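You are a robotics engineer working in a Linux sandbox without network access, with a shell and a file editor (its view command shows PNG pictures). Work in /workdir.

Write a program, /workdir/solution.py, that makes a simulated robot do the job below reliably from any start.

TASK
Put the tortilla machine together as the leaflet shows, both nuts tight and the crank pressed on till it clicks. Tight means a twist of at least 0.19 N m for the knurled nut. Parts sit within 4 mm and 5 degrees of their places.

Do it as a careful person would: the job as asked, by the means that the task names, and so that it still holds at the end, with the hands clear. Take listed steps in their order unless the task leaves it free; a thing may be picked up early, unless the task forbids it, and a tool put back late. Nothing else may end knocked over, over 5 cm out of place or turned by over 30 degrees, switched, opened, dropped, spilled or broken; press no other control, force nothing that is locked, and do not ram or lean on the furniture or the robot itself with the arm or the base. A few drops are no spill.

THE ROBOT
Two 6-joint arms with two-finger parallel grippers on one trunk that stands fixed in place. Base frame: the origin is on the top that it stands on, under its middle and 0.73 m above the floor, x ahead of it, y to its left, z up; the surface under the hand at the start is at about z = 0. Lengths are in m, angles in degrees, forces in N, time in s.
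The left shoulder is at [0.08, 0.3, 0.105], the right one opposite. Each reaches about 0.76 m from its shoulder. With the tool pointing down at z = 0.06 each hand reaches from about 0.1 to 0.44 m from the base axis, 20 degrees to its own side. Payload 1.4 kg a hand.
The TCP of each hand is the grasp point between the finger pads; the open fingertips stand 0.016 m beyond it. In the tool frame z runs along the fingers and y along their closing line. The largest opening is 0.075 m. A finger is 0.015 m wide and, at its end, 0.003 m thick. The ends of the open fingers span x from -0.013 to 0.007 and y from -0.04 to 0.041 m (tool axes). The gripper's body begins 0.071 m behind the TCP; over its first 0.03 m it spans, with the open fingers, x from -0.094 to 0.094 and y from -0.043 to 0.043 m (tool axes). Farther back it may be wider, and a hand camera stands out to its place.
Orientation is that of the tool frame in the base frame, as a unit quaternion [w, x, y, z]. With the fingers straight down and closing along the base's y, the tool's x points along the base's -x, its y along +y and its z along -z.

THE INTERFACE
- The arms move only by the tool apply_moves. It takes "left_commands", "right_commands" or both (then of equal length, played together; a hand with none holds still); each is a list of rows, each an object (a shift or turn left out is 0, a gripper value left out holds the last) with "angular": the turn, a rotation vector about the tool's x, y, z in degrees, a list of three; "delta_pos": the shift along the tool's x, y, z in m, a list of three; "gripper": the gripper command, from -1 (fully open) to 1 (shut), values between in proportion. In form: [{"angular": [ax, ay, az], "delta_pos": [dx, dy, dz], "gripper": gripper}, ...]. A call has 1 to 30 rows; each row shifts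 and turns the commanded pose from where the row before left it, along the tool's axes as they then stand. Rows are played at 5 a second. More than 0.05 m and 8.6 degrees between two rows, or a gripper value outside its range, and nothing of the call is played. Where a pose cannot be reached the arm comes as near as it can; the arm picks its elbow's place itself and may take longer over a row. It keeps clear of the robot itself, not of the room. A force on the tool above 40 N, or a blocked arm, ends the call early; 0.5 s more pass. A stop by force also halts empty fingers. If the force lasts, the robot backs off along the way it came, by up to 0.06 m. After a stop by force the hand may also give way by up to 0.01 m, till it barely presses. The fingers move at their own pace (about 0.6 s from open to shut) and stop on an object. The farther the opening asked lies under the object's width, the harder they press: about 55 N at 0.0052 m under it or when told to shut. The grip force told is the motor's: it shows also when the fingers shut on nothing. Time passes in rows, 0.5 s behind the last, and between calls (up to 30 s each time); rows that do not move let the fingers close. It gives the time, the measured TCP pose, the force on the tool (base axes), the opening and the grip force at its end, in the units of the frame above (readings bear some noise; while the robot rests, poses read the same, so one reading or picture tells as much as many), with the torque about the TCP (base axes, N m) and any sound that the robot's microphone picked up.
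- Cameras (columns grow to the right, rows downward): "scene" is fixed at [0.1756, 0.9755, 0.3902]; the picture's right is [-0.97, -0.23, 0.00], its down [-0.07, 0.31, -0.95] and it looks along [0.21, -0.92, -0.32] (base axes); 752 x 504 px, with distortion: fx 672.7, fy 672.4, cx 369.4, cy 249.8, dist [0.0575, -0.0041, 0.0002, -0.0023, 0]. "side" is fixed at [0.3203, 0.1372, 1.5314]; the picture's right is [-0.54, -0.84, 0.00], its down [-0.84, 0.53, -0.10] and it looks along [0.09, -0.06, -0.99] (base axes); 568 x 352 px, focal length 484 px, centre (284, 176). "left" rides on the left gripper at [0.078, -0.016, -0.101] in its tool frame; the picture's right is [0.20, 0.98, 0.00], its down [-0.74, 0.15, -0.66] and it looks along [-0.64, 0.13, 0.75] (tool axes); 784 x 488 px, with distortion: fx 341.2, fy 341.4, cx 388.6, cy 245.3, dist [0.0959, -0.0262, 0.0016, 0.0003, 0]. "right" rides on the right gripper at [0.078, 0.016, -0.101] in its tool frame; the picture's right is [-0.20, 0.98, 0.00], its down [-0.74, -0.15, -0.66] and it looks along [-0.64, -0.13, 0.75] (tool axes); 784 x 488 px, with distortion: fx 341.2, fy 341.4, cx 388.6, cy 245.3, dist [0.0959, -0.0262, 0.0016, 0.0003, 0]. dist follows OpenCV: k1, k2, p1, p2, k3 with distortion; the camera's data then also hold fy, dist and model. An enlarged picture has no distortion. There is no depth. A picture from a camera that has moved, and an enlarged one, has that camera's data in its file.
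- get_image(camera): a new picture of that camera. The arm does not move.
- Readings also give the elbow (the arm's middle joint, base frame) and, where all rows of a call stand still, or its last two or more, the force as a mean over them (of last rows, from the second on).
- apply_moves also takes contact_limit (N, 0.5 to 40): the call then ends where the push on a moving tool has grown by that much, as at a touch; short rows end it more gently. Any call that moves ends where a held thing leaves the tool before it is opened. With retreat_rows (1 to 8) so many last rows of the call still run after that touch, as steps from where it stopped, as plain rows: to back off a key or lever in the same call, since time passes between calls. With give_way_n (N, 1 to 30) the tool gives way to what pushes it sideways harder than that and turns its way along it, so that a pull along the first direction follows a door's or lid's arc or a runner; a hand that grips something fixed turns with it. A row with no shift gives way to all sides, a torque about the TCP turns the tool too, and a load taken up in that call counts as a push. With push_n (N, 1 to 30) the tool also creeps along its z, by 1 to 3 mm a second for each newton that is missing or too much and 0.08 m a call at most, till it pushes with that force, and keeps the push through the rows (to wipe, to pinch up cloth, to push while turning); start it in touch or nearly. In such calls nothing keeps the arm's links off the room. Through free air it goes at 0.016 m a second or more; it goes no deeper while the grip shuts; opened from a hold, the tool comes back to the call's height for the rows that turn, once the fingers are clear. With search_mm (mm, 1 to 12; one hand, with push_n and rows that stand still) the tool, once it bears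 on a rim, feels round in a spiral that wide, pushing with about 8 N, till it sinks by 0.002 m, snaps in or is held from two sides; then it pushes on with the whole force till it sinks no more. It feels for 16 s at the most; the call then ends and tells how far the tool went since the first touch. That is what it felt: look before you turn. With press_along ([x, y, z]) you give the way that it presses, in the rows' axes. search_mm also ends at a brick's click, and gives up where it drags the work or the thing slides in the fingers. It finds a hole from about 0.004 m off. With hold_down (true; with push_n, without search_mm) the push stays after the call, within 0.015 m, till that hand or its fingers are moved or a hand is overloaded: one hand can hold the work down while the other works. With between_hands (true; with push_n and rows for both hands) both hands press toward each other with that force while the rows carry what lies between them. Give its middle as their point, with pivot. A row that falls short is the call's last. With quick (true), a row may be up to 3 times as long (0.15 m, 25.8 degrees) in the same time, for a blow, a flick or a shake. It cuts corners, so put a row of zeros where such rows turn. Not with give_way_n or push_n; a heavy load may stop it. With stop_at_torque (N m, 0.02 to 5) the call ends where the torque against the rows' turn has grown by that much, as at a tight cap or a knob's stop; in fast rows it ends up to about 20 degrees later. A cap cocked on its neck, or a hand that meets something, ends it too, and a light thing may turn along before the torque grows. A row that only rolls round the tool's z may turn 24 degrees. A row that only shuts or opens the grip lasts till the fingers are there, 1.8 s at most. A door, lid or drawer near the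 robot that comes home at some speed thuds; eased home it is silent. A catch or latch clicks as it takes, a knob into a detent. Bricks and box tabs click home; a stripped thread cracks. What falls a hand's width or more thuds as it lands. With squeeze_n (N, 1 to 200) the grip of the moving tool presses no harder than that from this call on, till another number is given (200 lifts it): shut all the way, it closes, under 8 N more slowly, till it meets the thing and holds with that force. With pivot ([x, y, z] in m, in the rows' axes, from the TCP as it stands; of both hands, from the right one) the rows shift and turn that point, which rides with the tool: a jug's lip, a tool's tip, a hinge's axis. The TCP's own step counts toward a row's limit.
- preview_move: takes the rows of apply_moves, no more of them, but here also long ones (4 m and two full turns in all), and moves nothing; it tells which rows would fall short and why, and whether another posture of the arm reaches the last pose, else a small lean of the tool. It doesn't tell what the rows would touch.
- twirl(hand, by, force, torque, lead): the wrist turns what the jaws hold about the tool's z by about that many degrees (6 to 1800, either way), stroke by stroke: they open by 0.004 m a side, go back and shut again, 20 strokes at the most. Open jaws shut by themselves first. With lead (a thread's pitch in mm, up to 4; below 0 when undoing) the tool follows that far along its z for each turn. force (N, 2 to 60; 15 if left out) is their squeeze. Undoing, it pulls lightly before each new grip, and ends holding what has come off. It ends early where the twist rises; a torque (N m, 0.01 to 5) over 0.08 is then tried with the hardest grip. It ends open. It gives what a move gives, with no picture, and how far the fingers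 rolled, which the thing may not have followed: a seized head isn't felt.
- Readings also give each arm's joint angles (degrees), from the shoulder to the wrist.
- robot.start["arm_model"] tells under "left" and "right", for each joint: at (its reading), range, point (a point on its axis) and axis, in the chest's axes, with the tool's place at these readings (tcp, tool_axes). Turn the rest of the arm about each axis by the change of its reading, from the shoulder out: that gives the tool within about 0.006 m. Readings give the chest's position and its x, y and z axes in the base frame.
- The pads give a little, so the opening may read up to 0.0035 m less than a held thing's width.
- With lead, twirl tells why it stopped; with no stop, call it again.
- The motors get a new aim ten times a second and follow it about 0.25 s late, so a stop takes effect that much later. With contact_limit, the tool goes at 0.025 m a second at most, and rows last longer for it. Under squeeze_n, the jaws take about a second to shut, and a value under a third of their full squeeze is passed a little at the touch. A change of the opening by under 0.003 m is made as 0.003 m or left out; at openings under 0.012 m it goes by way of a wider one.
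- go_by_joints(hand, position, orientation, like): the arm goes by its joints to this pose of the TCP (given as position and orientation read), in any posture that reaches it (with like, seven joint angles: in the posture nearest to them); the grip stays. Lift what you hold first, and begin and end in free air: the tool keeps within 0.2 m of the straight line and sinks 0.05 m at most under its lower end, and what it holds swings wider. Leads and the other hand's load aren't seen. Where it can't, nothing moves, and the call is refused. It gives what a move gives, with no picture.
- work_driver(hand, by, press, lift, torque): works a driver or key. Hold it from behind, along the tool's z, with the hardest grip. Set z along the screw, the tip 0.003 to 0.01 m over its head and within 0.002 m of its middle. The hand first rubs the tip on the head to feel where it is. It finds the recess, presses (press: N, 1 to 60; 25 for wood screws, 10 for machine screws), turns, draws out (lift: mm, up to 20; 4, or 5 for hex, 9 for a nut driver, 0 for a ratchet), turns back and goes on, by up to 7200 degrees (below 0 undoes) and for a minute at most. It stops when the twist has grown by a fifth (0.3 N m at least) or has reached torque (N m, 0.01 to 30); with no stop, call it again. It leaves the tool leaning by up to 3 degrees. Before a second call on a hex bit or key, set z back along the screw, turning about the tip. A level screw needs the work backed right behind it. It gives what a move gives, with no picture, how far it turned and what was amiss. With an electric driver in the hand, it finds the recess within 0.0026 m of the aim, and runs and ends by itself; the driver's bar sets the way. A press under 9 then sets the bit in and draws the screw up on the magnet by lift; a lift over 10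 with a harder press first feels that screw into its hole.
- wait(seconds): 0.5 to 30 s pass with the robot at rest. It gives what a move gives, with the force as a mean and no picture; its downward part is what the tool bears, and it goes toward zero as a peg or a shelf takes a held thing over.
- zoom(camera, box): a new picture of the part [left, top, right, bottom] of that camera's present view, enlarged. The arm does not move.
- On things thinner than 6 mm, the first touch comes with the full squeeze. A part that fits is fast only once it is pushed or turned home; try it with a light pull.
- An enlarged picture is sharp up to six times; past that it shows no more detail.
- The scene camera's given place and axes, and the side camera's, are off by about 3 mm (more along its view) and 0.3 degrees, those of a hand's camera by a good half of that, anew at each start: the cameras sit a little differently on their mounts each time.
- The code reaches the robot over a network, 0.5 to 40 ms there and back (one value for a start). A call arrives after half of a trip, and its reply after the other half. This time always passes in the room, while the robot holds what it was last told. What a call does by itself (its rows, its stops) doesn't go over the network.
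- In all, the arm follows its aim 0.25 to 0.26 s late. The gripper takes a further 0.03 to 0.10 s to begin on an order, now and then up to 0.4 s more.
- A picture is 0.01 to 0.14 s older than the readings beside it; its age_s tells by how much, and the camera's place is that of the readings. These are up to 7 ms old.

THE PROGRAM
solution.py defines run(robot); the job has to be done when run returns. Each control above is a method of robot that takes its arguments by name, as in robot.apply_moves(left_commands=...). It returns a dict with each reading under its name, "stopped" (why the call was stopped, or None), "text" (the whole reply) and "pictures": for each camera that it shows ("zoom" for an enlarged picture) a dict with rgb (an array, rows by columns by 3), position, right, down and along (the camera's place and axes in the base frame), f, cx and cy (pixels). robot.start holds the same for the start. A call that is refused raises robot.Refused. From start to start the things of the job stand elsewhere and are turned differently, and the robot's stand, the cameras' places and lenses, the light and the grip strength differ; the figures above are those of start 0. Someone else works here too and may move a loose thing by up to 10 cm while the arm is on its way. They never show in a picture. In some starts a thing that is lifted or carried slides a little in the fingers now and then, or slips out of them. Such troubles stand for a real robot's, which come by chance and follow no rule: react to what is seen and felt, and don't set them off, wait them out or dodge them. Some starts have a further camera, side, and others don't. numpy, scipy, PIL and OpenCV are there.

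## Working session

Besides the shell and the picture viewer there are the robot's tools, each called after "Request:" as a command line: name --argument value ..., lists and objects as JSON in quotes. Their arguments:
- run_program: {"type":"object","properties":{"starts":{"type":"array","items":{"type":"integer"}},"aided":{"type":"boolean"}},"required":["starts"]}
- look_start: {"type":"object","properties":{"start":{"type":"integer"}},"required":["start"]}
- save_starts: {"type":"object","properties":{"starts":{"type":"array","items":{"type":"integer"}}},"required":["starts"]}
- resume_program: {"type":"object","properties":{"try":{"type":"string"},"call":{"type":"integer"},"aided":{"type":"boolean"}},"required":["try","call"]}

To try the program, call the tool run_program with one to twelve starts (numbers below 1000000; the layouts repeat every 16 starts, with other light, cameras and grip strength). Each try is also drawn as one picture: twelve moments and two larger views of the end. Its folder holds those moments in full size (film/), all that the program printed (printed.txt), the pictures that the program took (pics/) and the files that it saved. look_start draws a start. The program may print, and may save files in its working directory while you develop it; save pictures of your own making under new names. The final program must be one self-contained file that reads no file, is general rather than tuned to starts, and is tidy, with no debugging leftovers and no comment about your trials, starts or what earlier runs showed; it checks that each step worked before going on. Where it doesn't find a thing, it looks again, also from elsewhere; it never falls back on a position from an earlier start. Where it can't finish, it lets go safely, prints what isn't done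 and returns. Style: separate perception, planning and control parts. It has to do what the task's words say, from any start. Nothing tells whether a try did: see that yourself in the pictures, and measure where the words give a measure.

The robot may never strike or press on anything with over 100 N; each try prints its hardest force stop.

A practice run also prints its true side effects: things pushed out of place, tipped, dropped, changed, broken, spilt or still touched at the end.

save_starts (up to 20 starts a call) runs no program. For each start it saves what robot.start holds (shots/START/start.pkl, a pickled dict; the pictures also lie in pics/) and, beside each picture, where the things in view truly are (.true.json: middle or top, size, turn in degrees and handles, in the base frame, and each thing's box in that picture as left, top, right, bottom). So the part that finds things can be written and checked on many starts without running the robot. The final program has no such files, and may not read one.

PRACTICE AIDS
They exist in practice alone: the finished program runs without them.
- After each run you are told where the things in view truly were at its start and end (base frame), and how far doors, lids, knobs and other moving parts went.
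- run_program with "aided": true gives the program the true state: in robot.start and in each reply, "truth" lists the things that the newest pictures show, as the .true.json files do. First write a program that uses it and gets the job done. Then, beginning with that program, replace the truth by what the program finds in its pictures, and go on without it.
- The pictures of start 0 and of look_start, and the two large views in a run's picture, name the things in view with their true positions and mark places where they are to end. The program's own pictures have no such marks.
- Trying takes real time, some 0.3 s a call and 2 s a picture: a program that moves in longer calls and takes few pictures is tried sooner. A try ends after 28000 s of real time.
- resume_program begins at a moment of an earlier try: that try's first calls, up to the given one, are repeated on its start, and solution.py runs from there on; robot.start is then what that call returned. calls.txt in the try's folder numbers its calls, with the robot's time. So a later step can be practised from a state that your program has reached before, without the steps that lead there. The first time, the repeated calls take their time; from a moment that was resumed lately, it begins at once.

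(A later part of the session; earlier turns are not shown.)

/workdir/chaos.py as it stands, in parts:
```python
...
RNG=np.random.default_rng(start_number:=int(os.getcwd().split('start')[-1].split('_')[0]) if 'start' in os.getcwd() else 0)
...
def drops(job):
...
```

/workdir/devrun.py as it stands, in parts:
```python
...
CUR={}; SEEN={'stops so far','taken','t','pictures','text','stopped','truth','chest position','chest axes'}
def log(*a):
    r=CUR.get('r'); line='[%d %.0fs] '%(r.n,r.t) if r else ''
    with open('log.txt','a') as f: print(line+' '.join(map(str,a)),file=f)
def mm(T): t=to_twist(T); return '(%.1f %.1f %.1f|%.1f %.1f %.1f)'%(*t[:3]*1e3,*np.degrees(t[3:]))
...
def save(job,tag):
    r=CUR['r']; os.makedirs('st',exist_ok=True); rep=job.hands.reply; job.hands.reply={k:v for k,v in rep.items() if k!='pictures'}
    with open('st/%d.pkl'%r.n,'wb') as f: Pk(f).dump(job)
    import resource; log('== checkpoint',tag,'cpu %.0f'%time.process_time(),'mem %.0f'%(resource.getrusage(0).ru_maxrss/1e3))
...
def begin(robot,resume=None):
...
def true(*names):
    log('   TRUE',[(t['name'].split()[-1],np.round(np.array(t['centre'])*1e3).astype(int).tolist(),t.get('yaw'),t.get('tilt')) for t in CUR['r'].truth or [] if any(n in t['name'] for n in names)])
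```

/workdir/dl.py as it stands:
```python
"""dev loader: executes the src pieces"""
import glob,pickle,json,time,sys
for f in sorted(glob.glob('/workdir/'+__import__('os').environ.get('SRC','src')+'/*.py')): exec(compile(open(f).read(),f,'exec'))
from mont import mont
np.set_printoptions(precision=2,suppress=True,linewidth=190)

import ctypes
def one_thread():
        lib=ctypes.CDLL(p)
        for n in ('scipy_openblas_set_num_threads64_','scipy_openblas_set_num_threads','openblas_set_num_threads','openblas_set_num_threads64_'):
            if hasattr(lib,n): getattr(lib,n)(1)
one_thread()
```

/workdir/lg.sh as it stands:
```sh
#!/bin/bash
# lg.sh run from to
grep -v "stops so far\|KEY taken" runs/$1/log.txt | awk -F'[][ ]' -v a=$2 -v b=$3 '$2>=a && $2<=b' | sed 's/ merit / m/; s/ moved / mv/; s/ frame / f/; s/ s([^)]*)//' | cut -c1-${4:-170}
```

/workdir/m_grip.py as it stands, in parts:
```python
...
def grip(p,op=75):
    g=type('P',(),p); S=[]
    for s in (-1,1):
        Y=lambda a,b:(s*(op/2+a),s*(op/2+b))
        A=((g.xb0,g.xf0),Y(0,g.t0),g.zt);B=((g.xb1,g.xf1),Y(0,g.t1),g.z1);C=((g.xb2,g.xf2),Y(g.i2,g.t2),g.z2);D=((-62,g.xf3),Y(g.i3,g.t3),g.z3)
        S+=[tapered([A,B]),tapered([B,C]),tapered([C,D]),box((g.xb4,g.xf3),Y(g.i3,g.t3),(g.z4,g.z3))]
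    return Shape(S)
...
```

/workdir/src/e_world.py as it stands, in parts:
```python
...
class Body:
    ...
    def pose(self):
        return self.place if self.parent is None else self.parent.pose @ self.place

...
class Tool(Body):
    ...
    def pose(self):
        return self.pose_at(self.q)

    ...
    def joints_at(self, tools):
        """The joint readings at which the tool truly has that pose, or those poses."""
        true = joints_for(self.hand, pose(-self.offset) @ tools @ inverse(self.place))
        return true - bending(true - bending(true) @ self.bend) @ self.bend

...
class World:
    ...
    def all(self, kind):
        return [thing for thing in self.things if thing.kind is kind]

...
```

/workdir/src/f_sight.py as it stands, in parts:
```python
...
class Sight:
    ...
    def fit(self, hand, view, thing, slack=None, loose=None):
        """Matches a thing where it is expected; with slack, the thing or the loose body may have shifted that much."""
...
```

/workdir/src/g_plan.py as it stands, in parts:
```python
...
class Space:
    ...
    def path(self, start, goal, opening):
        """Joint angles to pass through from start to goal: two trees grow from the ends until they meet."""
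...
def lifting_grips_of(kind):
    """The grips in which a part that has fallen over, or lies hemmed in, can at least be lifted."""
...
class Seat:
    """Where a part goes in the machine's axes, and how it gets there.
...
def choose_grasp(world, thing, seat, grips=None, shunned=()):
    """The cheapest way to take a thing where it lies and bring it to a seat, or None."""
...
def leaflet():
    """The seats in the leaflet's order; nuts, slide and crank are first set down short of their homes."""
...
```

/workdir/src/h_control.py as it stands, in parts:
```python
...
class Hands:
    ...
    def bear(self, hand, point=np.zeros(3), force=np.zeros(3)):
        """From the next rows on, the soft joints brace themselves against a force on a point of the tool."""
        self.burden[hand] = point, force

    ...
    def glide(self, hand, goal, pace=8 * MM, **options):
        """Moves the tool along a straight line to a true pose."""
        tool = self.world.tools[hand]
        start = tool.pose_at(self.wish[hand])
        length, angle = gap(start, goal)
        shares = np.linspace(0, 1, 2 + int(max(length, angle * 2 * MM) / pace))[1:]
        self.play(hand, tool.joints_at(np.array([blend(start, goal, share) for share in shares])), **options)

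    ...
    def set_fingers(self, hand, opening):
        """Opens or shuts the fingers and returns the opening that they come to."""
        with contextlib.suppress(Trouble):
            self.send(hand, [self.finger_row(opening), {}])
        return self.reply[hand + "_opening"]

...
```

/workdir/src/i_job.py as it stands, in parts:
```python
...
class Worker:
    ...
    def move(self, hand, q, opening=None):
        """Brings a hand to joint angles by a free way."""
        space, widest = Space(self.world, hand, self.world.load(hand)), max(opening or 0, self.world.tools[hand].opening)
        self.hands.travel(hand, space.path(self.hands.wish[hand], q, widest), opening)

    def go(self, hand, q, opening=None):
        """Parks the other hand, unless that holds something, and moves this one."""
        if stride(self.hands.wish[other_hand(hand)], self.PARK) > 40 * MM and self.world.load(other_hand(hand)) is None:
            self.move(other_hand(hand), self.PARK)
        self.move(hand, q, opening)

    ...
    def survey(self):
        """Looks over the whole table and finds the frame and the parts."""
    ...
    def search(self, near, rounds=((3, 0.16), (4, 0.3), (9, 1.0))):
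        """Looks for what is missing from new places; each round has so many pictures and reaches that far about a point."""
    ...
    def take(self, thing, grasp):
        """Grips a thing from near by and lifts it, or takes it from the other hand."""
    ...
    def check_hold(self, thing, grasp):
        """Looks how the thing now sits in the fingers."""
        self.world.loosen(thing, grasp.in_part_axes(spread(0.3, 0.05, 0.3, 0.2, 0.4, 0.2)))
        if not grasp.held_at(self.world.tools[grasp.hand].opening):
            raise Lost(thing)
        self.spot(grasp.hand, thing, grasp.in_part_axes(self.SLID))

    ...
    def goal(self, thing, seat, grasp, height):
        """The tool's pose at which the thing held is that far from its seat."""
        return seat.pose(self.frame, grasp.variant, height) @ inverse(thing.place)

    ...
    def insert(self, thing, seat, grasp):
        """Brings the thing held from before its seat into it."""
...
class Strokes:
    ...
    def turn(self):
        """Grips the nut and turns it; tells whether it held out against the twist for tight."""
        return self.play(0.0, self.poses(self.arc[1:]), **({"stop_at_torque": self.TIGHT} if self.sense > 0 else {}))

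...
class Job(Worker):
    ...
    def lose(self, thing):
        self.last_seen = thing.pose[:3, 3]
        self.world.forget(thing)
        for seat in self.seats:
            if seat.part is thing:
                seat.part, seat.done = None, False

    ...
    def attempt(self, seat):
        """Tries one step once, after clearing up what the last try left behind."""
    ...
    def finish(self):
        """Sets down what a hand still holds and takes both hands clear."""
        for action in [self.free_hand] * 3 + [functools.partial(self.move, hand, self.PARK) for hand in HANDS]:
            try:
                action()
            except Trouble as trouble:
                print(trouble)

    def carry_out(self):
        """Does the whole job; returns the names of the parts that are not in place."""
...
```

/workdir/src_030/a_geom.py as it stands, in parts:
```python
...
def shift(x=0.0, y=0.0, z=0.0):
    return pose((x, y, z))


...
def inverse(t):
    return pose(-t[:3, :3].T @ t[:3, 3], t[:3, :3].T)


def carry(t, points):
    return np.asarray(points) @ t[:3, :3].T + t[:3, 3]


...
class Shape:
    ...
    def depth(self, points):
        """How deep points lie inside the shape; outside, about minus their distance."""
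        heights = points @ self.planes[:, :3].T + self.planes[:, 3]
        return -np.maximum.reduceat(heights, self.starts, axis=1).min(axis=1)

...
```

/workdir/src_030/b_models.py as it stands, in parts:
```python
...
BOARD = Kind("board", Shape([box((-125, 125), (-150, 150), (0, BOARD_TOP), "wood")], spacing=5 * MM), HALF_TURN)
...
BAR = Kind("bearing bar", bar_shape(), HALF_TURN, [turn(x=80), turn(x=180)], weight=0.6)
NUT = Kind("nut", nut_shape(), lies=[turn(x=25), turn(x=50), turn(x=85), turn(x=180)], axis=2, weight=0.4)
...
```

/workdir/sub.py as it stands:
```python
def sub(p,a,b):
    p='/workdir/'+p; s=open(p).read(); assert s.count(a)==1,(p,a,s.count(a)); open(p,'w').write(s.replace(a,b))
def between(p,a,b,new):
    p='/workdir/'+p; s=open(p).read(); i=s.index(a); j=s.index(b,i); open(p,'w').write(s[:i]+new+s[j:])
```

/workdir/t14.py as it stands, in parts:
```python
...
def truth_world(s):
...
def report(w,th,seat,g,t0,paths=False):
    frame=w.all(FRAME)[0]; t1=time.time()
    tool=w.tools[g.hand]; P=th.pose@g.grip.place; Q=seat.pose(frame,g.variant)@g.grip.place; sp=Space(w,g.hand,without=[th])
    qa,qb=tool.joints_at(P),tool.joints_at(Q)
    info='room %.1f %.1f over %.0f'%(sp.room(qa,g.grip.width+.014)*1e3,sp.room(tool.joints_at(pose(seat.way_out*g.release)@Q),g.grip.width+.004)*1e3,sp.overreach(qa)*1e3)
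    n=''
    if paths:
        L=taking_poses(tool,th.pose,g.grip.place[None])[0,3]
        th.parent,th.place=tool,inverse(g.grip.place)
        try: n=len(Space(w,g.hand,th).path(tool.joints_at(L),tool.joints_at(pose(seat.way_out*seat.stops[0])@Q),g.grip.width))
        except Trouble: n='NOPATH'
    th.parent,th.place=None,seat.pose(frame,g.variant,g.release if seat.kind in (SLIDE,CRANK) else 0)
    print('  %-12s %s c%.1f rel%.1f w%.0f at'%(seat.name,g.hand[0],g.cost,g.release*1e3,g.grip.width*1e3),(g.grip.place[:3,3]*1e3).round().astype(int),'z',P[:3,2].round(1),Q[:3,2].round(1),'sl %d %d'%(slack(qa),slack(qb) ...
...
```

```bash
cd /workdir && sed -i 's/g.grip.place\[None\])\[0,3\]/g.grip.place[None],False)[0,3]/' t14.py && (timeout 550 python t14.py 0 3 6 9 > o1.txt 2>&1 & timeout 550 python t14.py 12 14 15 5 > o2.txt 2>&1; wait; cat o1.txt o2.txt | awk '/start/{printf "\n%s: ",$0; next} {sub(/bearing |gear |roller/,""); printf "%s:%s%s ",$1,$2,$3} /NONE|NOPATH|Error/{printf "[!! %s] ",$0}')
```

```text
start 0: white:lc0.2 blue:lc4.8 bar:lc1.6 bar:lc4.3 nut:lc1.3 nut:lc0.6 guard:lc2.8 hopper:rc2.0 lid:rc0.9 slide:rc0.0 push:lc2.8 crank:rc1.5 
start 3: white:lc0.2 blue:lc5.3 bar:lc1.0 bar:lc0.9 nut:lc1.0 nut:lc0.6 guard:lc2.8 hopper:lc2.5 lid:rc0.9 slide:rc0.0 push:lc2.8 crank:rc2.0 
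start 6: white:lc0.5 blue:lc4.8 bar:rc1.9 bar:lc3.0 nut:rc0.6 nut:lc4.3 guard:lc4.1 hopper:rc0.8 lid:rc0.9 slide:rc0.0 push:lc2.8 crank:rc1.4 
start 9: white:lc0.2 blue:lc4.8 bar:lc1.2 bar:lc1.8 nut:lc1.3 nut:lc0.6 guard:lc2.8 hopper:rc0.9 lid:rc0.9 slide:rc0.0 push:lc2.8 crank:rc1.5 
start 12: white:lc1.0 blue:lc6.2 bar:lc1.0 bar:lc0.9 nut:lc0.7 nut:lc0.6 guard:lc2.6 hopper:lc1.6 lid:rc1.6 slide:rc0.1 push:lc2.8 crank:rc2.1 
start 14: white:lc0.5 blue:lc4.8 bar:rc1.2 bar:lc1.0 nut:rc0.6 nut:lc1.2 guard:lc4.1 hopper:rc0.4 lid:rc0.8 slide:rc0.0 push:lc2.8 crank:rc1.4 
start 15: white:lc0.2 blue:lc4.8 bar:lc1.3 bar:lc1.3 nut:rc1.2 nut:lc3.3 guard:lc3.1 hopper:rc0.4 lid:rc1.6 slide:rc0.0 push:lc2.8 crank:rc2.0 
start 5: white:lc0.2 blue:lc4.8 bar:lc1.2 bar:lc0.9 nut:lc1.3 nut:lc0.6 guard:lc2.8 hopper:rc0.6 lid:rc1.6 slide:rc0.1 push:lc2.8 crank:rc1.5 
```

```bash
cd /workdir && cat >> chaos.py <<'E'

def topple(job,thing,tilts,height):
    """takes the part and drops it overturned on a free spot"""
    w=job.world; kind=thing.kind; fr=job.frame; variants=[]
    others=[(o.kind.shape,inverse(o.pose)) for o in w.things if o is not thing and o.kind is not BOARD]
    mid=carry(thing.pose,kind.shape.centre)
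    for x,y in itertools.product(np.arange(0.2,0.45,0.03),np.arange(-0.4,0.41,0.04)):
        room=min(-sh.depth(carry(b,np.array([[x,y,0.02]]))).max() for sh,b in others)
        if room>kind.shape.radius*0.8+0.012 or kind is NUT and room>0.03:
            variants.append((np.hypot(x-mid[0],y-mid[1]),x,y))
    spots=sorted(variants)[:8]; variants=[]
    for d,x,y in spots:
        for yaw in range(0,360,30):
            for t in tilts:
                T=turn(z=yaw)@turn(**t)@pose(-kind.shape.centre); T=shift(x,y,height-carry(T,kind.shape.corners)[:,2].min())@T
                variants.append((inverse(fr.pose)@T,d*3+RNG.uniform(0,1)))
    seat=Seat('chaos',kind,np.eye(4),(6,),variants=variants)
    g=job.approach(thing,seat)
    if g is None: log('CHAOS no way',kind.name); return
    job.take(thing,g); job.go(g.hand,w.tools[g.hand].joints_at(job.goal(thing,seat,g,0)))
    log('CHAOS drop',kind.name,mm(thing.pose))
    job.hands.bear(g.hand); job.hands.set_fingers(g.hand,min(g.grip.width+0.035,0.075)); job.hands.set_fingers(g.hand,min(g.grip.width+0.035,0.075)); job.lose(thing)
    job.hands.glide(g.hand,shift(z=0.03)@w.tools[g.hand].pose)
def overturn(job,plan):
    job.survey()
    for k,tilts,height in plan:
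        seat=job.seats[k]
        try:
            used=[s.part for s in job.seats]
            topple(job,[t for t in job.world.all(seat.kind) if t not in used][0],tilts,height)
            if seat.kind in (BAR,NUT):
                job.search(job.last_seen)
            save(job,'toppled')
        except (Trouble,IndexError) as t: log('CHAOS trouble',t)
        job.next_seat=lambda:seat; job.step=lambda seat:job.fit(seat)
        _save=devrun.save; devrun.save=lambda *a:None
        for _ in range(4):
            job.attempt(seat); true(seat.name.split()[-1])
            if seat.done: break
        del job.next_seat,job.step; devrun.save=_save; save(job,'after')
    job.finish()
import devrun
X=lambda *a:[dict(x=v) for v in a]; Y=lambda *a:[dict(y=v) for v in a]
PLANS={0:[(2,X(80,-80),.035),(3,Y(135,-135),.03),(4,X(150,-150),.025)],
       1:[(6,X(-70),.02),(7,Y(140,-140),.03)],
       2:[(2,Y(135,-135),.03),(4,X(150,-150),.025),(6,X(70),.02)]}
E
cat > sol_mix.py <<'E'
import sys; sys.path.insert(0,'/workdir')
from devrun import *
@guarded
def run(robot):
    job=begin(robot); CUR['limit']=1900; n=int(os.getcwd().split('start')[-1].split('_')[0])
    if n>=1600:
        import chaos; chaos.overturn(job,chaos.PLANS[n//1600-1])
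    elif n>=1000:
        import chaos; chaos.drops(job)
    else: log('UNDONE',job.carry_out())
E
cat > t56.py <<'E'
"""offline: can the chaos topple be planned"""
from devrun import *
import chaos
from t14 import truth_world
class J(Job):
    def __init__(s,w): s.world=w
    def approach(s,thing,seat):
        t0=time.time(); g=choose_grasp(s.world,thing,seat); print(thing.kind.name,len(seat.variants),g and (g.hand,round(g.cost,1),mm(seat.pose(s.frame,g.variant))),'%.0fs'%(time.time()-t0))
chaos.log=lambda *a:None
for p,plan in chaos.PLANS.items():
    w=truth_world(int(sys.argv[1]))
    for k,tilts,h in plan: chaos.topple(J(w),w.all(leaflet()[k].kind)[0],tilts,h)
E
python t56.py 3
```

```text
bearing bar 192 ('left', np.float64(5.1), '(206.6 -211.4 40.6|26.7 -99.5 -118.6)') 1s
bearing bar 192 None 0s
nut 192 None 0s
gear guard 96 ('left', np.float64(5.1), '(238.9 377.5 21.9|-63.2 -36.5 52.1)') 0s
hopper 96 None 0s
bearing bar 192 None 0s
nut 192 None 0s
gear guard 96 ('left', np.float64(5.9), '(283.8 -441.3 21.9|23.6 -88.2 -125.9)') 0s
```

```bash
cd /workdir && python - <<'E'
from sub import *
sub('chaos.py','''    g=job.approach(thing,seat)
    if g is None: log('CHAOS no way',kind.name); return
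    job.take(thing,g); job.go(''','''    g=job.approach(thing,seat)
    if g is None:
        lifts,normal=lifting_grips_of(kind),dl.grips_of; dl.grips_of=lambda kind:lifts
        try:
            g=job.approach(thing,seat,normal(kind),choose_relay)
            if g is None: log('CHAOS no way',kind.name); return
            job.take(thing,g); job.move(g.hand,w.tools[g.hand].joints_at(g.meeting@inverse(thing.place))); job.check_hold(thing,g)
            g=job.approach(thing,seat)
        finally: dl.grips_of=normal
        if g is None: log('CHAOS no way 2',kind.name); return
    job.take(thing,g); job.go(''')
sub('chaos.py','''PLANS={0:[(2,X(80,-80),.035),(3,Y(135,-135),.03),(4,X(150,-150),.025)],
       1:[(6,X(-70),.02),(7,Y(140,-140),.03)],
       2:[(2,Y(135,-135),.03),(4,X(150,-150),.025),(6,X(70),.02)]}''','''PLANS={0:[(2,X(80,-80),.02),(3,X(180),.014),(4,X(180),.014)],
       1:[(6,X(-70),.02),(7,X(180),.014)],
       2:[(4,X(180),.014),(2,X(180),.014),(6,X(-70),.02)]}''')
sub('t56.py','''    def approach(s,thing,seat):
        t0=time.time(); g=choose_grasp(s.world,thing,seat); print(thing.kind.name,len(seat.variants),g and (g.hand,round(g.cost,1),mm(seat.pose(s.frame,g.variant))),'%.0fs'%(time.time()-t0))''','''    def approach(s,thing,seat,grips=None,choose=choose_grasp):
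        t0=time.time(); g=choose(s.world,thing,seat,grips,()); print(thing.kind.name,choose.__name__,len(seat.variants),g and (g.hand,round(g.cost,1)),'%.0fs'%(time.time()-t0))''')
E
python t56.py 3
```

```text
bearing bar choose_grasp 192 None 2s
bearing bar choose_relay 192 ('left', np.float64(3.9)) 1s
bearing bar choose_grasp 96 None 0s
bearing bar choose_relay 96 ('left', np.float64(6.1)) 1s
nut choose_grasp 96 None 0s
nut choose_relay 96 ('left', np.float64(7.2)) 3s
gear guard choose_grasp 96 ('left', np.float64(5.1)) 0s
gear guard choose_relay 96 ('left', np.float64(6.4)) 1s
hopper choose_grasp 48 None 0s
hopper choose_relay 48 ('left', np.float64(9.0)) 1s
nut choose_grasp 96 None 0s
nut choose_relay 96 ('left', np.float64(7.0)) 3s
bearing bar choose_grasp 96 None 0s
bearing bar choose_relay 96 ('left', np.float64(6.1)) 1s
gear guard choose_grasp 96 ('left', np.float64(5.0)) 0s
gear guard choose_relay 96 ('left', np.float64(6.1)) 1s
```

```bash
cd /workdir && cp sol_mix.py solution.py
```

```text
(no output)
```

Request:
run_program --starts '[1603,3208,4812]' --aided true

```text
start 1603: the program ran to its end; ended at 496 s after 245 calls; force stops 0; side effects: none; picture: runs/031_start1603/film.png
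truly, at the start (base frame, m): tortilla machine frame middle [0.325, 0.095, 0.062], turned -90.0 degrees; white roller middle [0.379, 0.415, 0.035], turned -179.0 degrees; blue roller middle [0.299, 0.425, 0.035], turned -179.0 degrees; bearing bar middle [0.437, 0.335, 0.022], turned 5.0 degrees; bearing bar middle [0.447, 0.251, 0.022], turned -89.0 degrees; gear guard middle [0.473, 0.449, 0.058], turned 1.0 degrees; dough hopper middle [0.446, -0.174, 0.034], turned -87.0 degrees; hopper lid middle [0.472, -0.38, 0.025], turned -22.0 degrees; tortilla slide middle [0.319, -0.174, 0.023], turned -87.0 degrees; knurled nut middle [0.352, 0.262, 0.016], turned -89.0 degrees; knurled nut middle [0.296, 0.261, 0.016], turned -89.0 degrees; machine crank middle [0.33, -0.331, 0.018], turned 3.0 degrees; parts board middle [0.38, -0.246, 0.004], turned -87.0 degrees; parts board middle [0.385, 0.377, 0.02], turned -89.0 degrees; tortilla machine leaflet middle [0.625, 0.35, 0.133], turned -90.0 degrees; pot cloth middle [0.656, -0.384, 0.222], its own corners [[0.739, -0.302, 0.134], [0.563, -0.432, 0.12], [0.57, -0.462, 0.143], [0.751, -0.327, 0.127]], 14% lying open
truly, at the end (base frame, m): tortilla machine frame middle [0.325, 0.095, 0.062], turned -90.0 degrees; white roller middle [0.379, 0.415, 0.035], turned -179.0 degrees; blue roller middle [0.299, 0.425, 0.035], turned -179.0 degrees; bearing bar middle [0.235, 0.275, 0.009], turned -29.0 degrees; bearing bar middle [0.326, 0.015, 0.1], turned -90.0 degrees; gear guard middle [0.473, 0.449, 0.058], turned 1.0 degrees; dough hopper middle [0.446, -0.174, 0.034], turned -87.0 degrees; hopper lid middle [0.472, -0.38, 0.025], turned -22.0 degrees; tortilla slide middle [0.319, -0.174, 0.023], turned -87.0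 degrees; knurled nut middle [0.325, 0.015, 0.126], turned 117.0 degrees; knurled nut middle [0.296, 0.28, 0.016], turned -147.0 degrees; machine crank middle [0.33, -0.331, 0.018], turned 3.0 degrees; parts board middle [0.385, 0.377, 0.02], turned -89.0 degrees; parts board middle [0.38, -0.246, 0.004], turned -87.0 degrees; tortilla machine leaflet middle [0.625, 0.35, 0.133], turned -90.0 degrees; pot cloth middle [0.656, -0.384, 0.222], its own corners [[0.739, -0.302, 0.134], [0.563, -0.432, 0.12], [0.57, -0.462, 0.143], [0.751, -0.327, 0.127]], 14% lying open
truly, parts that move: second towel arm turns from 0 (shut) to 122 (open) degrees: 77 at the start, 77 to 77 on the way, 77 at the end; third towel arm turns from 0 (shut) to 122 (open) degrees: 117 at the start, 117 to 117 on the way, 117 at the end; lowest towel arm turns from 0 (shut) to 122 (open) degrees: 42 at the start, 42 to 42 on the way, 42 at the end
bearing bar: the bearing bar cannot be gripped where it seems to lie
bearing bar: no bearing bar is to be seen
bearing bar: the bearing bar cannot be gripped where it seems to lie
bearing bar: the bearing bar is not where it was

start 3208: the program ran to its end; ended at 423 s after 224 calls; force stops 0; side effects: none; picture: runs/031_start3208/film.png
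truly, at the start (base frame, m): tortilla machine frame middle [0.325, 0.045, 0.062], turned -90.0 degrees; white roller middle [0.375, 0.353, 0.035], turned -180.0 degrees; blue roller middle [0.295, 0.364, 0.035], turned -180.0 degrees; bearing bar middle [0.44, 0.24, 0.022], turned -90.0 degrees; bearing bar middle [0.44, 0.188, 0.022], turned -90.0 degrees; gear guard middle [0.469, 0.385, 0.058], turned 0.0 degrees; dough hopper middle [0.475, -0.177, 0.034], turned -95.0 degrees; hopper lid middle [0.506, -0.371, 0.025], turned -35.0 degrees; tortilla slide middle [0.349, -0.159, 0.023], turned -95.0 degrees; knurled nut middle [0.345, 0.2, 0.016], turned -90.0 degrees; knurled nut middle [0.289, 0.2, 0.016], turned -90.0 degrees; machine crank middle [0.338, -0.316, 0.018], turned -5.0 degrees; parts board middle [0.38, 0.315, 0.02], turned -90.0 degrees; parts board middle [0.399, -0.239, 0.004], turned -95.0 degrees; tortilla machine leaflet middle [0.625, 0.3, 0.133], turned -90.0 degrees; glass cloth middle [0.665, -0.192, 0.151], its own corners [[0.763, -0.255, 0.049], [0.587, -0.117, 0.047], [0.576, -0.129, 0.05], [0.745, -0.27, 0.05]], 13% lying open
truly, at the end (base frame, m): tortilla machine frame middle [0.325, 0.045, 0.062], turned -90.0 degrees; white roller middle [0.375, 0.353, 0.035], turned -180.0 degrees; blue roller middle [0.295, 0.364, 0.035], turned -180.0 degrees; bearing bar middle [0.44, 0.24, 0.022], turned -90.0 degrees; bearing bar middle [0.44, 0.188, 0.022], turned -90.0 degrees; gear guard middle [0.324, 0.122, 0.061], turned -90.0 degrees; dough hopper middle [0.326, 0.033, 0.131], turned 90.0 degrees; hopper lid middle [0.506, -0.371, 0.025], turned -35.0 degrees; tortilla slide middle [0.349, -0.159, 0.023], turned -95.0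 degrees; knurled nut middle [0.345, 0.2, 0.016], turned -90.0 degrees; knurled nut middle [0.289, 0.2, 0.016], turned -90.0 degrees; machine crank middle [0.338, -0.316, 0.018], turned -5.0 degrees; parts board middle [0.38, 0.315, 0.02], turned -90.0 degrees; parts board middle [0.399, -0.239, 0.004], turned -95.0 degrees; tortilla machine leaflet middle [0.625, 0.3, 0.133], turned -90.0 degrees; pot cloth middle [0.656, -0.434, 0.222], its own corners [[0.739, -0.352, 0.134], [0.563, -0.482, 0.12], [0.57, -0.512, 0.143], [0.751, -0.377, 0.127]], 14% lying open
truly, parts that move: second towel arm turns from 0 (shut) to 122 (open) degrees: 77 at the start, 77 to 77 on the way, 77 at the end; third towel arm turns from 0 (shut) to 122 (open) degrees: 117 at the start, 117 to 117 on the way, 117 at the end; lowest towel arm turns from 0 (shut) to 122 (open) degrees: 42 at the start, 42 to 42 on the way, 42 at the end

start 4812: the program ran to its end; ended at 603 s after 329 calls; force stops 0; side effects: none; picture: runs/031_start4812/film.png
truly, at the start (base frame, m): tortilla machine frame middle [0.325, 0.145, 0.062], turned -90.0 degrees; white roller middle [0.375, 0.453, 0.035], turned -180.0 degrees; blue roller middle [0.295, 0.464, 0.035], turned -180.0 degrees; bearing bar middle [0.44, 0.34, 0.022], turned -90.0 degrees; bearing bar middle [0.44, 0.288, 0.022], turned -90.0 degrees; gear guard middle [0.469, 0.485, 0.058], turned 0.0 degrees; dough hopper middle [0.476, -0.136, 0.034], turned -92.0 degrees; hopper lid middle [0.438, -0.308, 0.025], turned -96.0 degrees; tortilla slide middle [0.349, -0.125, 0.023], turned -92.0 degrees; knurled nut middle [0.427, 0.387, 0.016], turned 108.0 degrees; knurled nut middle [0.289, 0.3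, 0.016], turned -90.0 degrees; machine crank middle [0.348, -0.284, 0.018], turned -2.0 degrees; parts board middle [0.404, -0.202, 0.004], turned -92.0 degrees; parts board middle [0.38, 0.415, 0.02], turned -90.0 degrees; tortilla machine leaflet middle [0.623, 0.414, 0.133], turned -89.0 degrees; pot cloth middle [0.656, -0.334, 0.222], its own corners [[0.739, -0.252, 0.134], [0.563, -0.382, 0.12], [0.57, -0.412, 0.143], [0.751, -0.277, 0.127]], 14% lying open
truly, at the end (base frame, m): 
truly, parts that move: second towel arm turns from 0 (shut) to 122 (open) degrees: 77 at the start, 77 to 77 on the way, 77 at the end; third towel arm turns from 0 (shut) to 122 (open) degrees: 117 at the start, 117 to 117 on the way, 117 at the end; lowest towel arm turns from 0 (shut) to 122 (open) degrees: 42 at the start, 42 to 42 on the way, 42 at the end
bearing bar: no free way for the left hand
bearing bar: a pose is out of reach
bearing bar: the free spot does not go in
bearing bar: there is no place to set the bearing bar down
gear guard: the gear guard is not where it was
gear guard: the gear guard cannot be gripped where it seems to lie
```

```bash
cd /workdir; ./lg.sh 031_start1603 36 250 175 | cut -c1-175
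```

```text
[38 51s] survey f[ 1  2 -1] 1; whit [4 2 1] 1; blue [3 2 1] 0; bar [4 2 0] 1; bar [3 2 0] 1; guard [4 1 0] 0; hopper [-1 -3 -1] 1; lid [-3 -5 -2] 1; slide [-3  5  3] 1; nut [ 
[38 51s] == checkpoint survey cpu 71 mem 327
[38 51s] approach: no grasp
[40 85s]  look l bearing bar m0.86  mv(-0.0 0.6 0.5|0.4 -0.0 -0.0) at (112.1 253.6 8.9|-0.5 -0.9 95.4) -
[42 87s]  look l bearing bar m0.87  mv(0.0 0.0 -0.1|0.2 -0.0 0.0) at (112.1 253.7 8.8|-0.3 -0.7 95.5) -
[42 87s] approach chaos left c3.7 rel0.0 w18.0 (-5.5 0.0 28.3|0.0 150.0 0.0) MEETING (306.9 -83.5 219.8|-47.5 24.8 11.7)
[45 92s]  fingers l 0.0 -> 17.1 F 58.9
[47 94s]  look l bearing bar m0.85  mv(2.2 0.1 -0.5|0.0 -0.1 0.6) at (111.3 253.4 34.8|0.2 -0.5 96.0) -
[49 100s]  look l bearing bar m0.74  mv(4.2 2.8 0.9|0.5 -0.5 0.2) at (-16.6 -167.1 214.7|-47.4 24.0 12.2) fram 0.68/2366
[51 103s]  look r bearing bar m0.68  mv(-0.3 -0.2 0.2|-0.1 0.1 -0.0) at (-16.0 -167.7 215.4|-47.5 24.0 12.1) fram 0.56/1597
[53 105s]  look r bearing bar m0.54  mv(-0.1 0.0 0.2|-0.0 -0.0 -0.0) at (-16.1 -167.6 215.6|-47.5 24.0 12.1) fram 0.57/1824
[53 105s] approach chaos right c1.9 rel0.0 w7.8 (-48.0 -8.1 22.8|29.6 110.4 110.4) 
[57 112s]  fingers r 0.0 -> 7.7 F 59.2
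[62 120s]  look r bearing bar m0.57  mv(-0.9 0.8 -0.2|-0.7 0.6 0.2) at (-15.6 -166.4 215.9|-48.1 24.3 11.9) fram 0.58/1896
[63 126s] CHAOS drop bearing bar (241.7 274.8 28.5|-71.7 -41.0 50.4)
[64 127s]  fingers r 42.8 -> 42.6 F 0.1
[65 128s]  fingers r 42.8 -> 42.6 F 0.2
[66 130s] search [241. 274.  27.] ['bearing bar']
[81 161s] searched; missing []
[81 161s] == checkpoint toppled cpu 91 mem 327
[83 171s]  look l bearing bar m0.83  mv(-0.1 0.2 0.1|0.2 0.0 0.0) at (122.2 169.0 8.6|-1.2 -0.4 1.1) -
[85 173s]  look l bearing bar m0.81  mv(-0.1 0.1 0.1|0.2 0.0 0.0) at (122.1 169.1 8.7|-1.0 -0.4 1.1) -
[85 173s] approach bearing bar left c0.6 rel0.0 w18.0 (-4.4 0.0 29.2|0.0 160.0 0.0) 
[88 178s]  fingers l 0.0 -> 17.3 F 58.6
[90 180s]  look l bearing bar m0.79  mv(0.2 1.0 -0.2|-0.1 0.2 1.0) at (119.7 170.6 36.0|-1.0 -0.0 2.1) -
[92 185s]  look l bearing bar m0.81  mv(0.6 0.5 -0.9|1.3 0.5 -0.1) at (-0.2 -67.3 120.9|1.3 0.2 -0.2) fram 0.67/2743
[97 192s]  look l bearing bar m0.78  mv(0.2 -0.2 -0.3|-0.4 0.1 -0.0) at (-0.5 -69.4 107.9|-0.8 -0.1 -0.1) fram 0.68/2666
[99 195s]  look l bearing bar m0.81  mv(-0.8 -0.1 0.4|0.5 0.1 0.1) at (-0.8 -68.2 108.7|0.3 0.1 -0.0) fram 0.69/2714
[104 200s]  lower 22.5->-1.0: 1.3 [ 2. -4.  3.]
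[106 201s]  look l bearing bar m0.77  mv(0.1 -0.5 -0.2|-0.4 -0.0 -0.0) at (-0.3 -68.7 87.1|-0.5 0.0 -0.0) fram 0.67/2638
[109 204s]  look l bearing bar m0.85  mv(-0.5 0.2 0.8|0.8 0.2 -0.1) at (-0.8 -68.5 86.9|0.3 0.2 -0.1) fram 0.67/2785
[109 204s] DONE bearing bar (-0.8 -68.5 86.9|0.3 0.2 -0.1)
[109 204s]    TRUE [('bar', [235, 275, 9], -29.0, 90), ('bar', [326, 15, 100], -90.0, 0)]
[109 204s] == checkpoint after cpu 95 mem 327
[109 204s] approach: no grasp
[109 204s] approach: no grasp
[109 204s] CHAOS no way bearing bar
[109 204s] search [241. 274.  27.] []
[115 217s] searched; missing []
[115 217s] == checkpoint toppled cpu 98 mem 327
[115 217s] approach: no grasp
[115 217s] approach: no grasp
[115 217s] look again bearing bar
[117 222s]  look l bearing bar m0.48  mv(1.8 0.0 -2.0|-2.0 1.5 0.3) at (227.9 116.0 0.0|41.1 -41.8 -83.0) fram 0.63/1923
[120 228s]  look r bearing bar m0.00 NOT TAKEN mv(0.0 -0.0 -0.0|-0.0 0.0 -0.0) at (227.9 116.0 0.0|41.1 -41.8 -83.0) bear 0.80/546
[120 228s] approach: no grasp
[120 228s] approach: no grasp
[120 228s] PRINT bearing bar: the bearing bar cannot be gripped where it seems to lie
[120 228s] FAILED bearing bar 
[120 228s]    TRUE [('bar', [235, 275, 9], -29.0, 90), ('bar', [326, 15, 100], -90.0, 0)]
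[120 228s] search [555. 200.  -1.] ['bearing bar']
[154 301s] searched; missing ['bearing bar']
[154 301s] PRINT bearing bar: no bearing bar is to be seen
[154 301s] FAILED bearing bar 
[154 301s]    TRUE [('bar', [235, 275, 9], -29.0, 90), ('bar', [326, 15, 100], -90.0, 0)]
[154 301s] search [555. 200.  -1.] ['bearing bar']
[161 327s] searched; missing []
[161 327s] approach: no grasp
[161 327s] approach: no grasp
[161 327s] look again bearing bar
[163 334s]  look l bearing bar m0.57  mv(0.2 -1.2 -0.3|-3.5 -0.8 0.1) at (231.0 114.9 -1.5|42.4 -43.5 -82.7) fram 0.64/1891
[166 341s]  look r bearing bar m0.49  mv(0.2 -0.3 -2.3|0.4 0.5 -0.2) at (232.7 114.7 -3.0|43.1 -43.4 -82.5) bear 0.81/564
[166 341s] approach: no grasp
[166 341s] approach: no grasp
[166 341s] PRINT bearing bar: the bearing bar cannot be gripped where it seems to lie
[166 341s] FAILED bearing bar 
[166 341s]    TRUE [('bar', [235, 275, 9], -29.0, 90), ('bar', [326, 15, 100], -90.0, 0)]
[166 341s] search [558. 198.  -4.] ['bearing bar']
[173 352s] searched; missing []
[176 365s]  look l bearing bar m0.31 NOT TAKEN mv(0.0 0.0 -0.0|0.0 -0.0 -0.0) at (213.4 113.5 4.2|-34.3 -24.7 83.0) fram 0.64/561
[176 365s] PRINT bearing bar: the bearing bar is not where it was
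[176 365s] FAILED bearing bar 
[176 365s]    TRUE [('bar', [235, 275, 9], -29.0, 90), ('bar', [326, 15, 100], -90.0, 0)]
[176 365s] == checkpoint after cpu 144 mem 327
[176 365s] approach: no grasp
[178 373s]  look l nut m0.81  mv(0.0 -0.0 0.0|0.0 -0.0 0.0) at (-29.1 178.7 7.6|0.2 -0.6 4.1) fram 0.61/2550
[180 375s]  look l nut m0.88  mv(0.0 -0.0 0.0|-0.0 -0.0 -0.0) at (-29.1 178.6 7.6|0.2 -0.6 4.0) fram 0.62/2242
[180 375s] approach chaos left c6.8 rel0.0 w24.8 (-0.1 0.0 20.7|-8.9 -169.8 -0.8) MEETING (249.3 -34.7 228.7|-59.2 -32.0 0.0)
[183 380s]  fingers l 0.0 -> 23.7 F 59.1
[185 381s]  look l nut m0.82  mv(0.2 -0.5 -0.4|0.4 0.1 0.1) at (-28.5 178.4 35.3|0.6 -0.6 4.3) fram 0.60/2381
[187 387s]  look l nut m0.75  mv(0.9 0.0 -1.0|0.5 -0.2 -0.2) at (-76.8 -117.3 227.7|-58.9 -32.1 -0.3) fram 0.76/1001
[189 392s]  look r nut m0.38  mv(-0.1 0.1 0.2|1.5 0.3 0.0) at (-76.8 -118.4 228.6|-57.3 -31.7 -0.1) fram 0.60/978
[191 394s]  look r nut m0.54  mv(-0.1 0.0 0.3|0.8 0.1 0.0) at (-77.0 -118.2 228.7|-56.5 -31.6 0.1) fram 0.63/801
[191 394s] approach chaos right c4.4 rel0.0 w24.8 (0.0 -11.2 3.2|-39.0 -39.0 -83.7) 
[195 401s]  fingers r 0.0 -> 23.8 F 58.8
[200 409s]  look r nut m0.61  mv(-0.5 0.9 -0.1|-0.3 0.0 0.4) at (-76.1 -118.1 228.7|-56.8 -31.6 -0.1) fram 0.62/997
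[202 418s] CHAOS drop nut (288.0 282.4 34.2|-89.5 -155.3 -0.6)
[203 420s]  fingers r 59.8 -> 59.8 F 0.1
[204 421s]  fingers r 59.8 -> 59.8 F 0.1
[205 422s] search [290. 282.  34.] ['nut']
[213 440s] searched; missing []
[213 440s] == checkpoint toppled cpu 159 mem 327
[215 447s]  look l nut m0.84  mv(-0.0 -0.1 -0.0|-0.0 -0.0 -0.1) at (27.0 179.7 8.1|0.0 -0.1 4.8) fram 0.58/1789
[217 449s]  look l nut m0.85  mv(0.1 -0.1 -0.0|0.0 -0.0 0.2) at (27.1 179.6 8.1|0.0 -0.1 5.0) fram 0.65/1673
[217 449s] approach nut left c1.0 rel0.0 w24.8 (-0.1 0.0 20.7|-26.6 -168.0 -2.3) 
[221 456s]  fingers l 0.0 -> 23.2 F 58.6
[223 458s]  look l nut m0.82  mv(0.4 -1.0 -1.6|0.2 -0.4 0.1) at (27.1 179.3 31.9|0.3 -0.3 5.2) fram 0.62/1694
[226 466s]  look l nut m0.76  mv(-1.8 -3.1 -2.3|-0.8 -1.0 0.3) at (2.5 -67.3 135.5|-0.2 1.1 -150.0) fram 0.77/1811
[231 473s]  look l nut m0.67  mv(0.9 -0.5 -0.3|-0.3 -0.2 -0.2) at (-1.2 -68.3 125.4|-0.3 0.5 -150.0) fram 0.78/1700
[233 476s]  look l nut m0.71  mv(0.3 0.2 -0.1|-0.1 -0.0 -0.1) at (-0.2 -69.1 126.3|-0.2 0.3 -150.0) fram 0.78/1695
[235 478s]  look l nut m0.73  mv(-0.4 -0.3 -0.1|-0.1 0.0 0.0) at (0.3 -68.7 125.9|-0.1 0.5 -150.2) fram 0.78/1717
[237 480s]  lower 7.0->-1.0: -0.0 [1. 0. 1.]
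[239 481s]  look l nut m0.75  mv(0.1 0.1 -0.1|-0.1 -0.0 -0.0) at (-0.0 -68.1 119.2|-0.1 0.3 -149.8) fram 0.78/1692
[242 485s]  look l nut m0.83  mv(0.2 0.0 -1.0|-0.1 -0.7 -0.2) at (-0.2 -68.2 118.2|-1.0 0.2 -150.0) fram 0.77/1427
[242 485s] DONE nut (-0.2 -68.2 118.2|-1.0 0.2 -150.0)
[242 485s]    TRUE [('nut', [325, 15, 126], 117.0, 0), ('nut', [296, 280, 16], -147.0, 180)]
[242 485s] == checkpoint after cpu 164 mem 327
```

```bash
cd /workdir && grep get_image runs/031_start1603/calls.txt | awk '$1>65 && $1<82{printf $1" "}'; python crop.py 031_start1603 117:0,0,784,488:o 163:o 176:o $(grep get_image runs/031_start1603/calls.txt | awk '$1>65 && $1<82{printf $1" "}' | cut -d' ' -f1-6)
```

```text
69 71 73 75 77 79 81 
```

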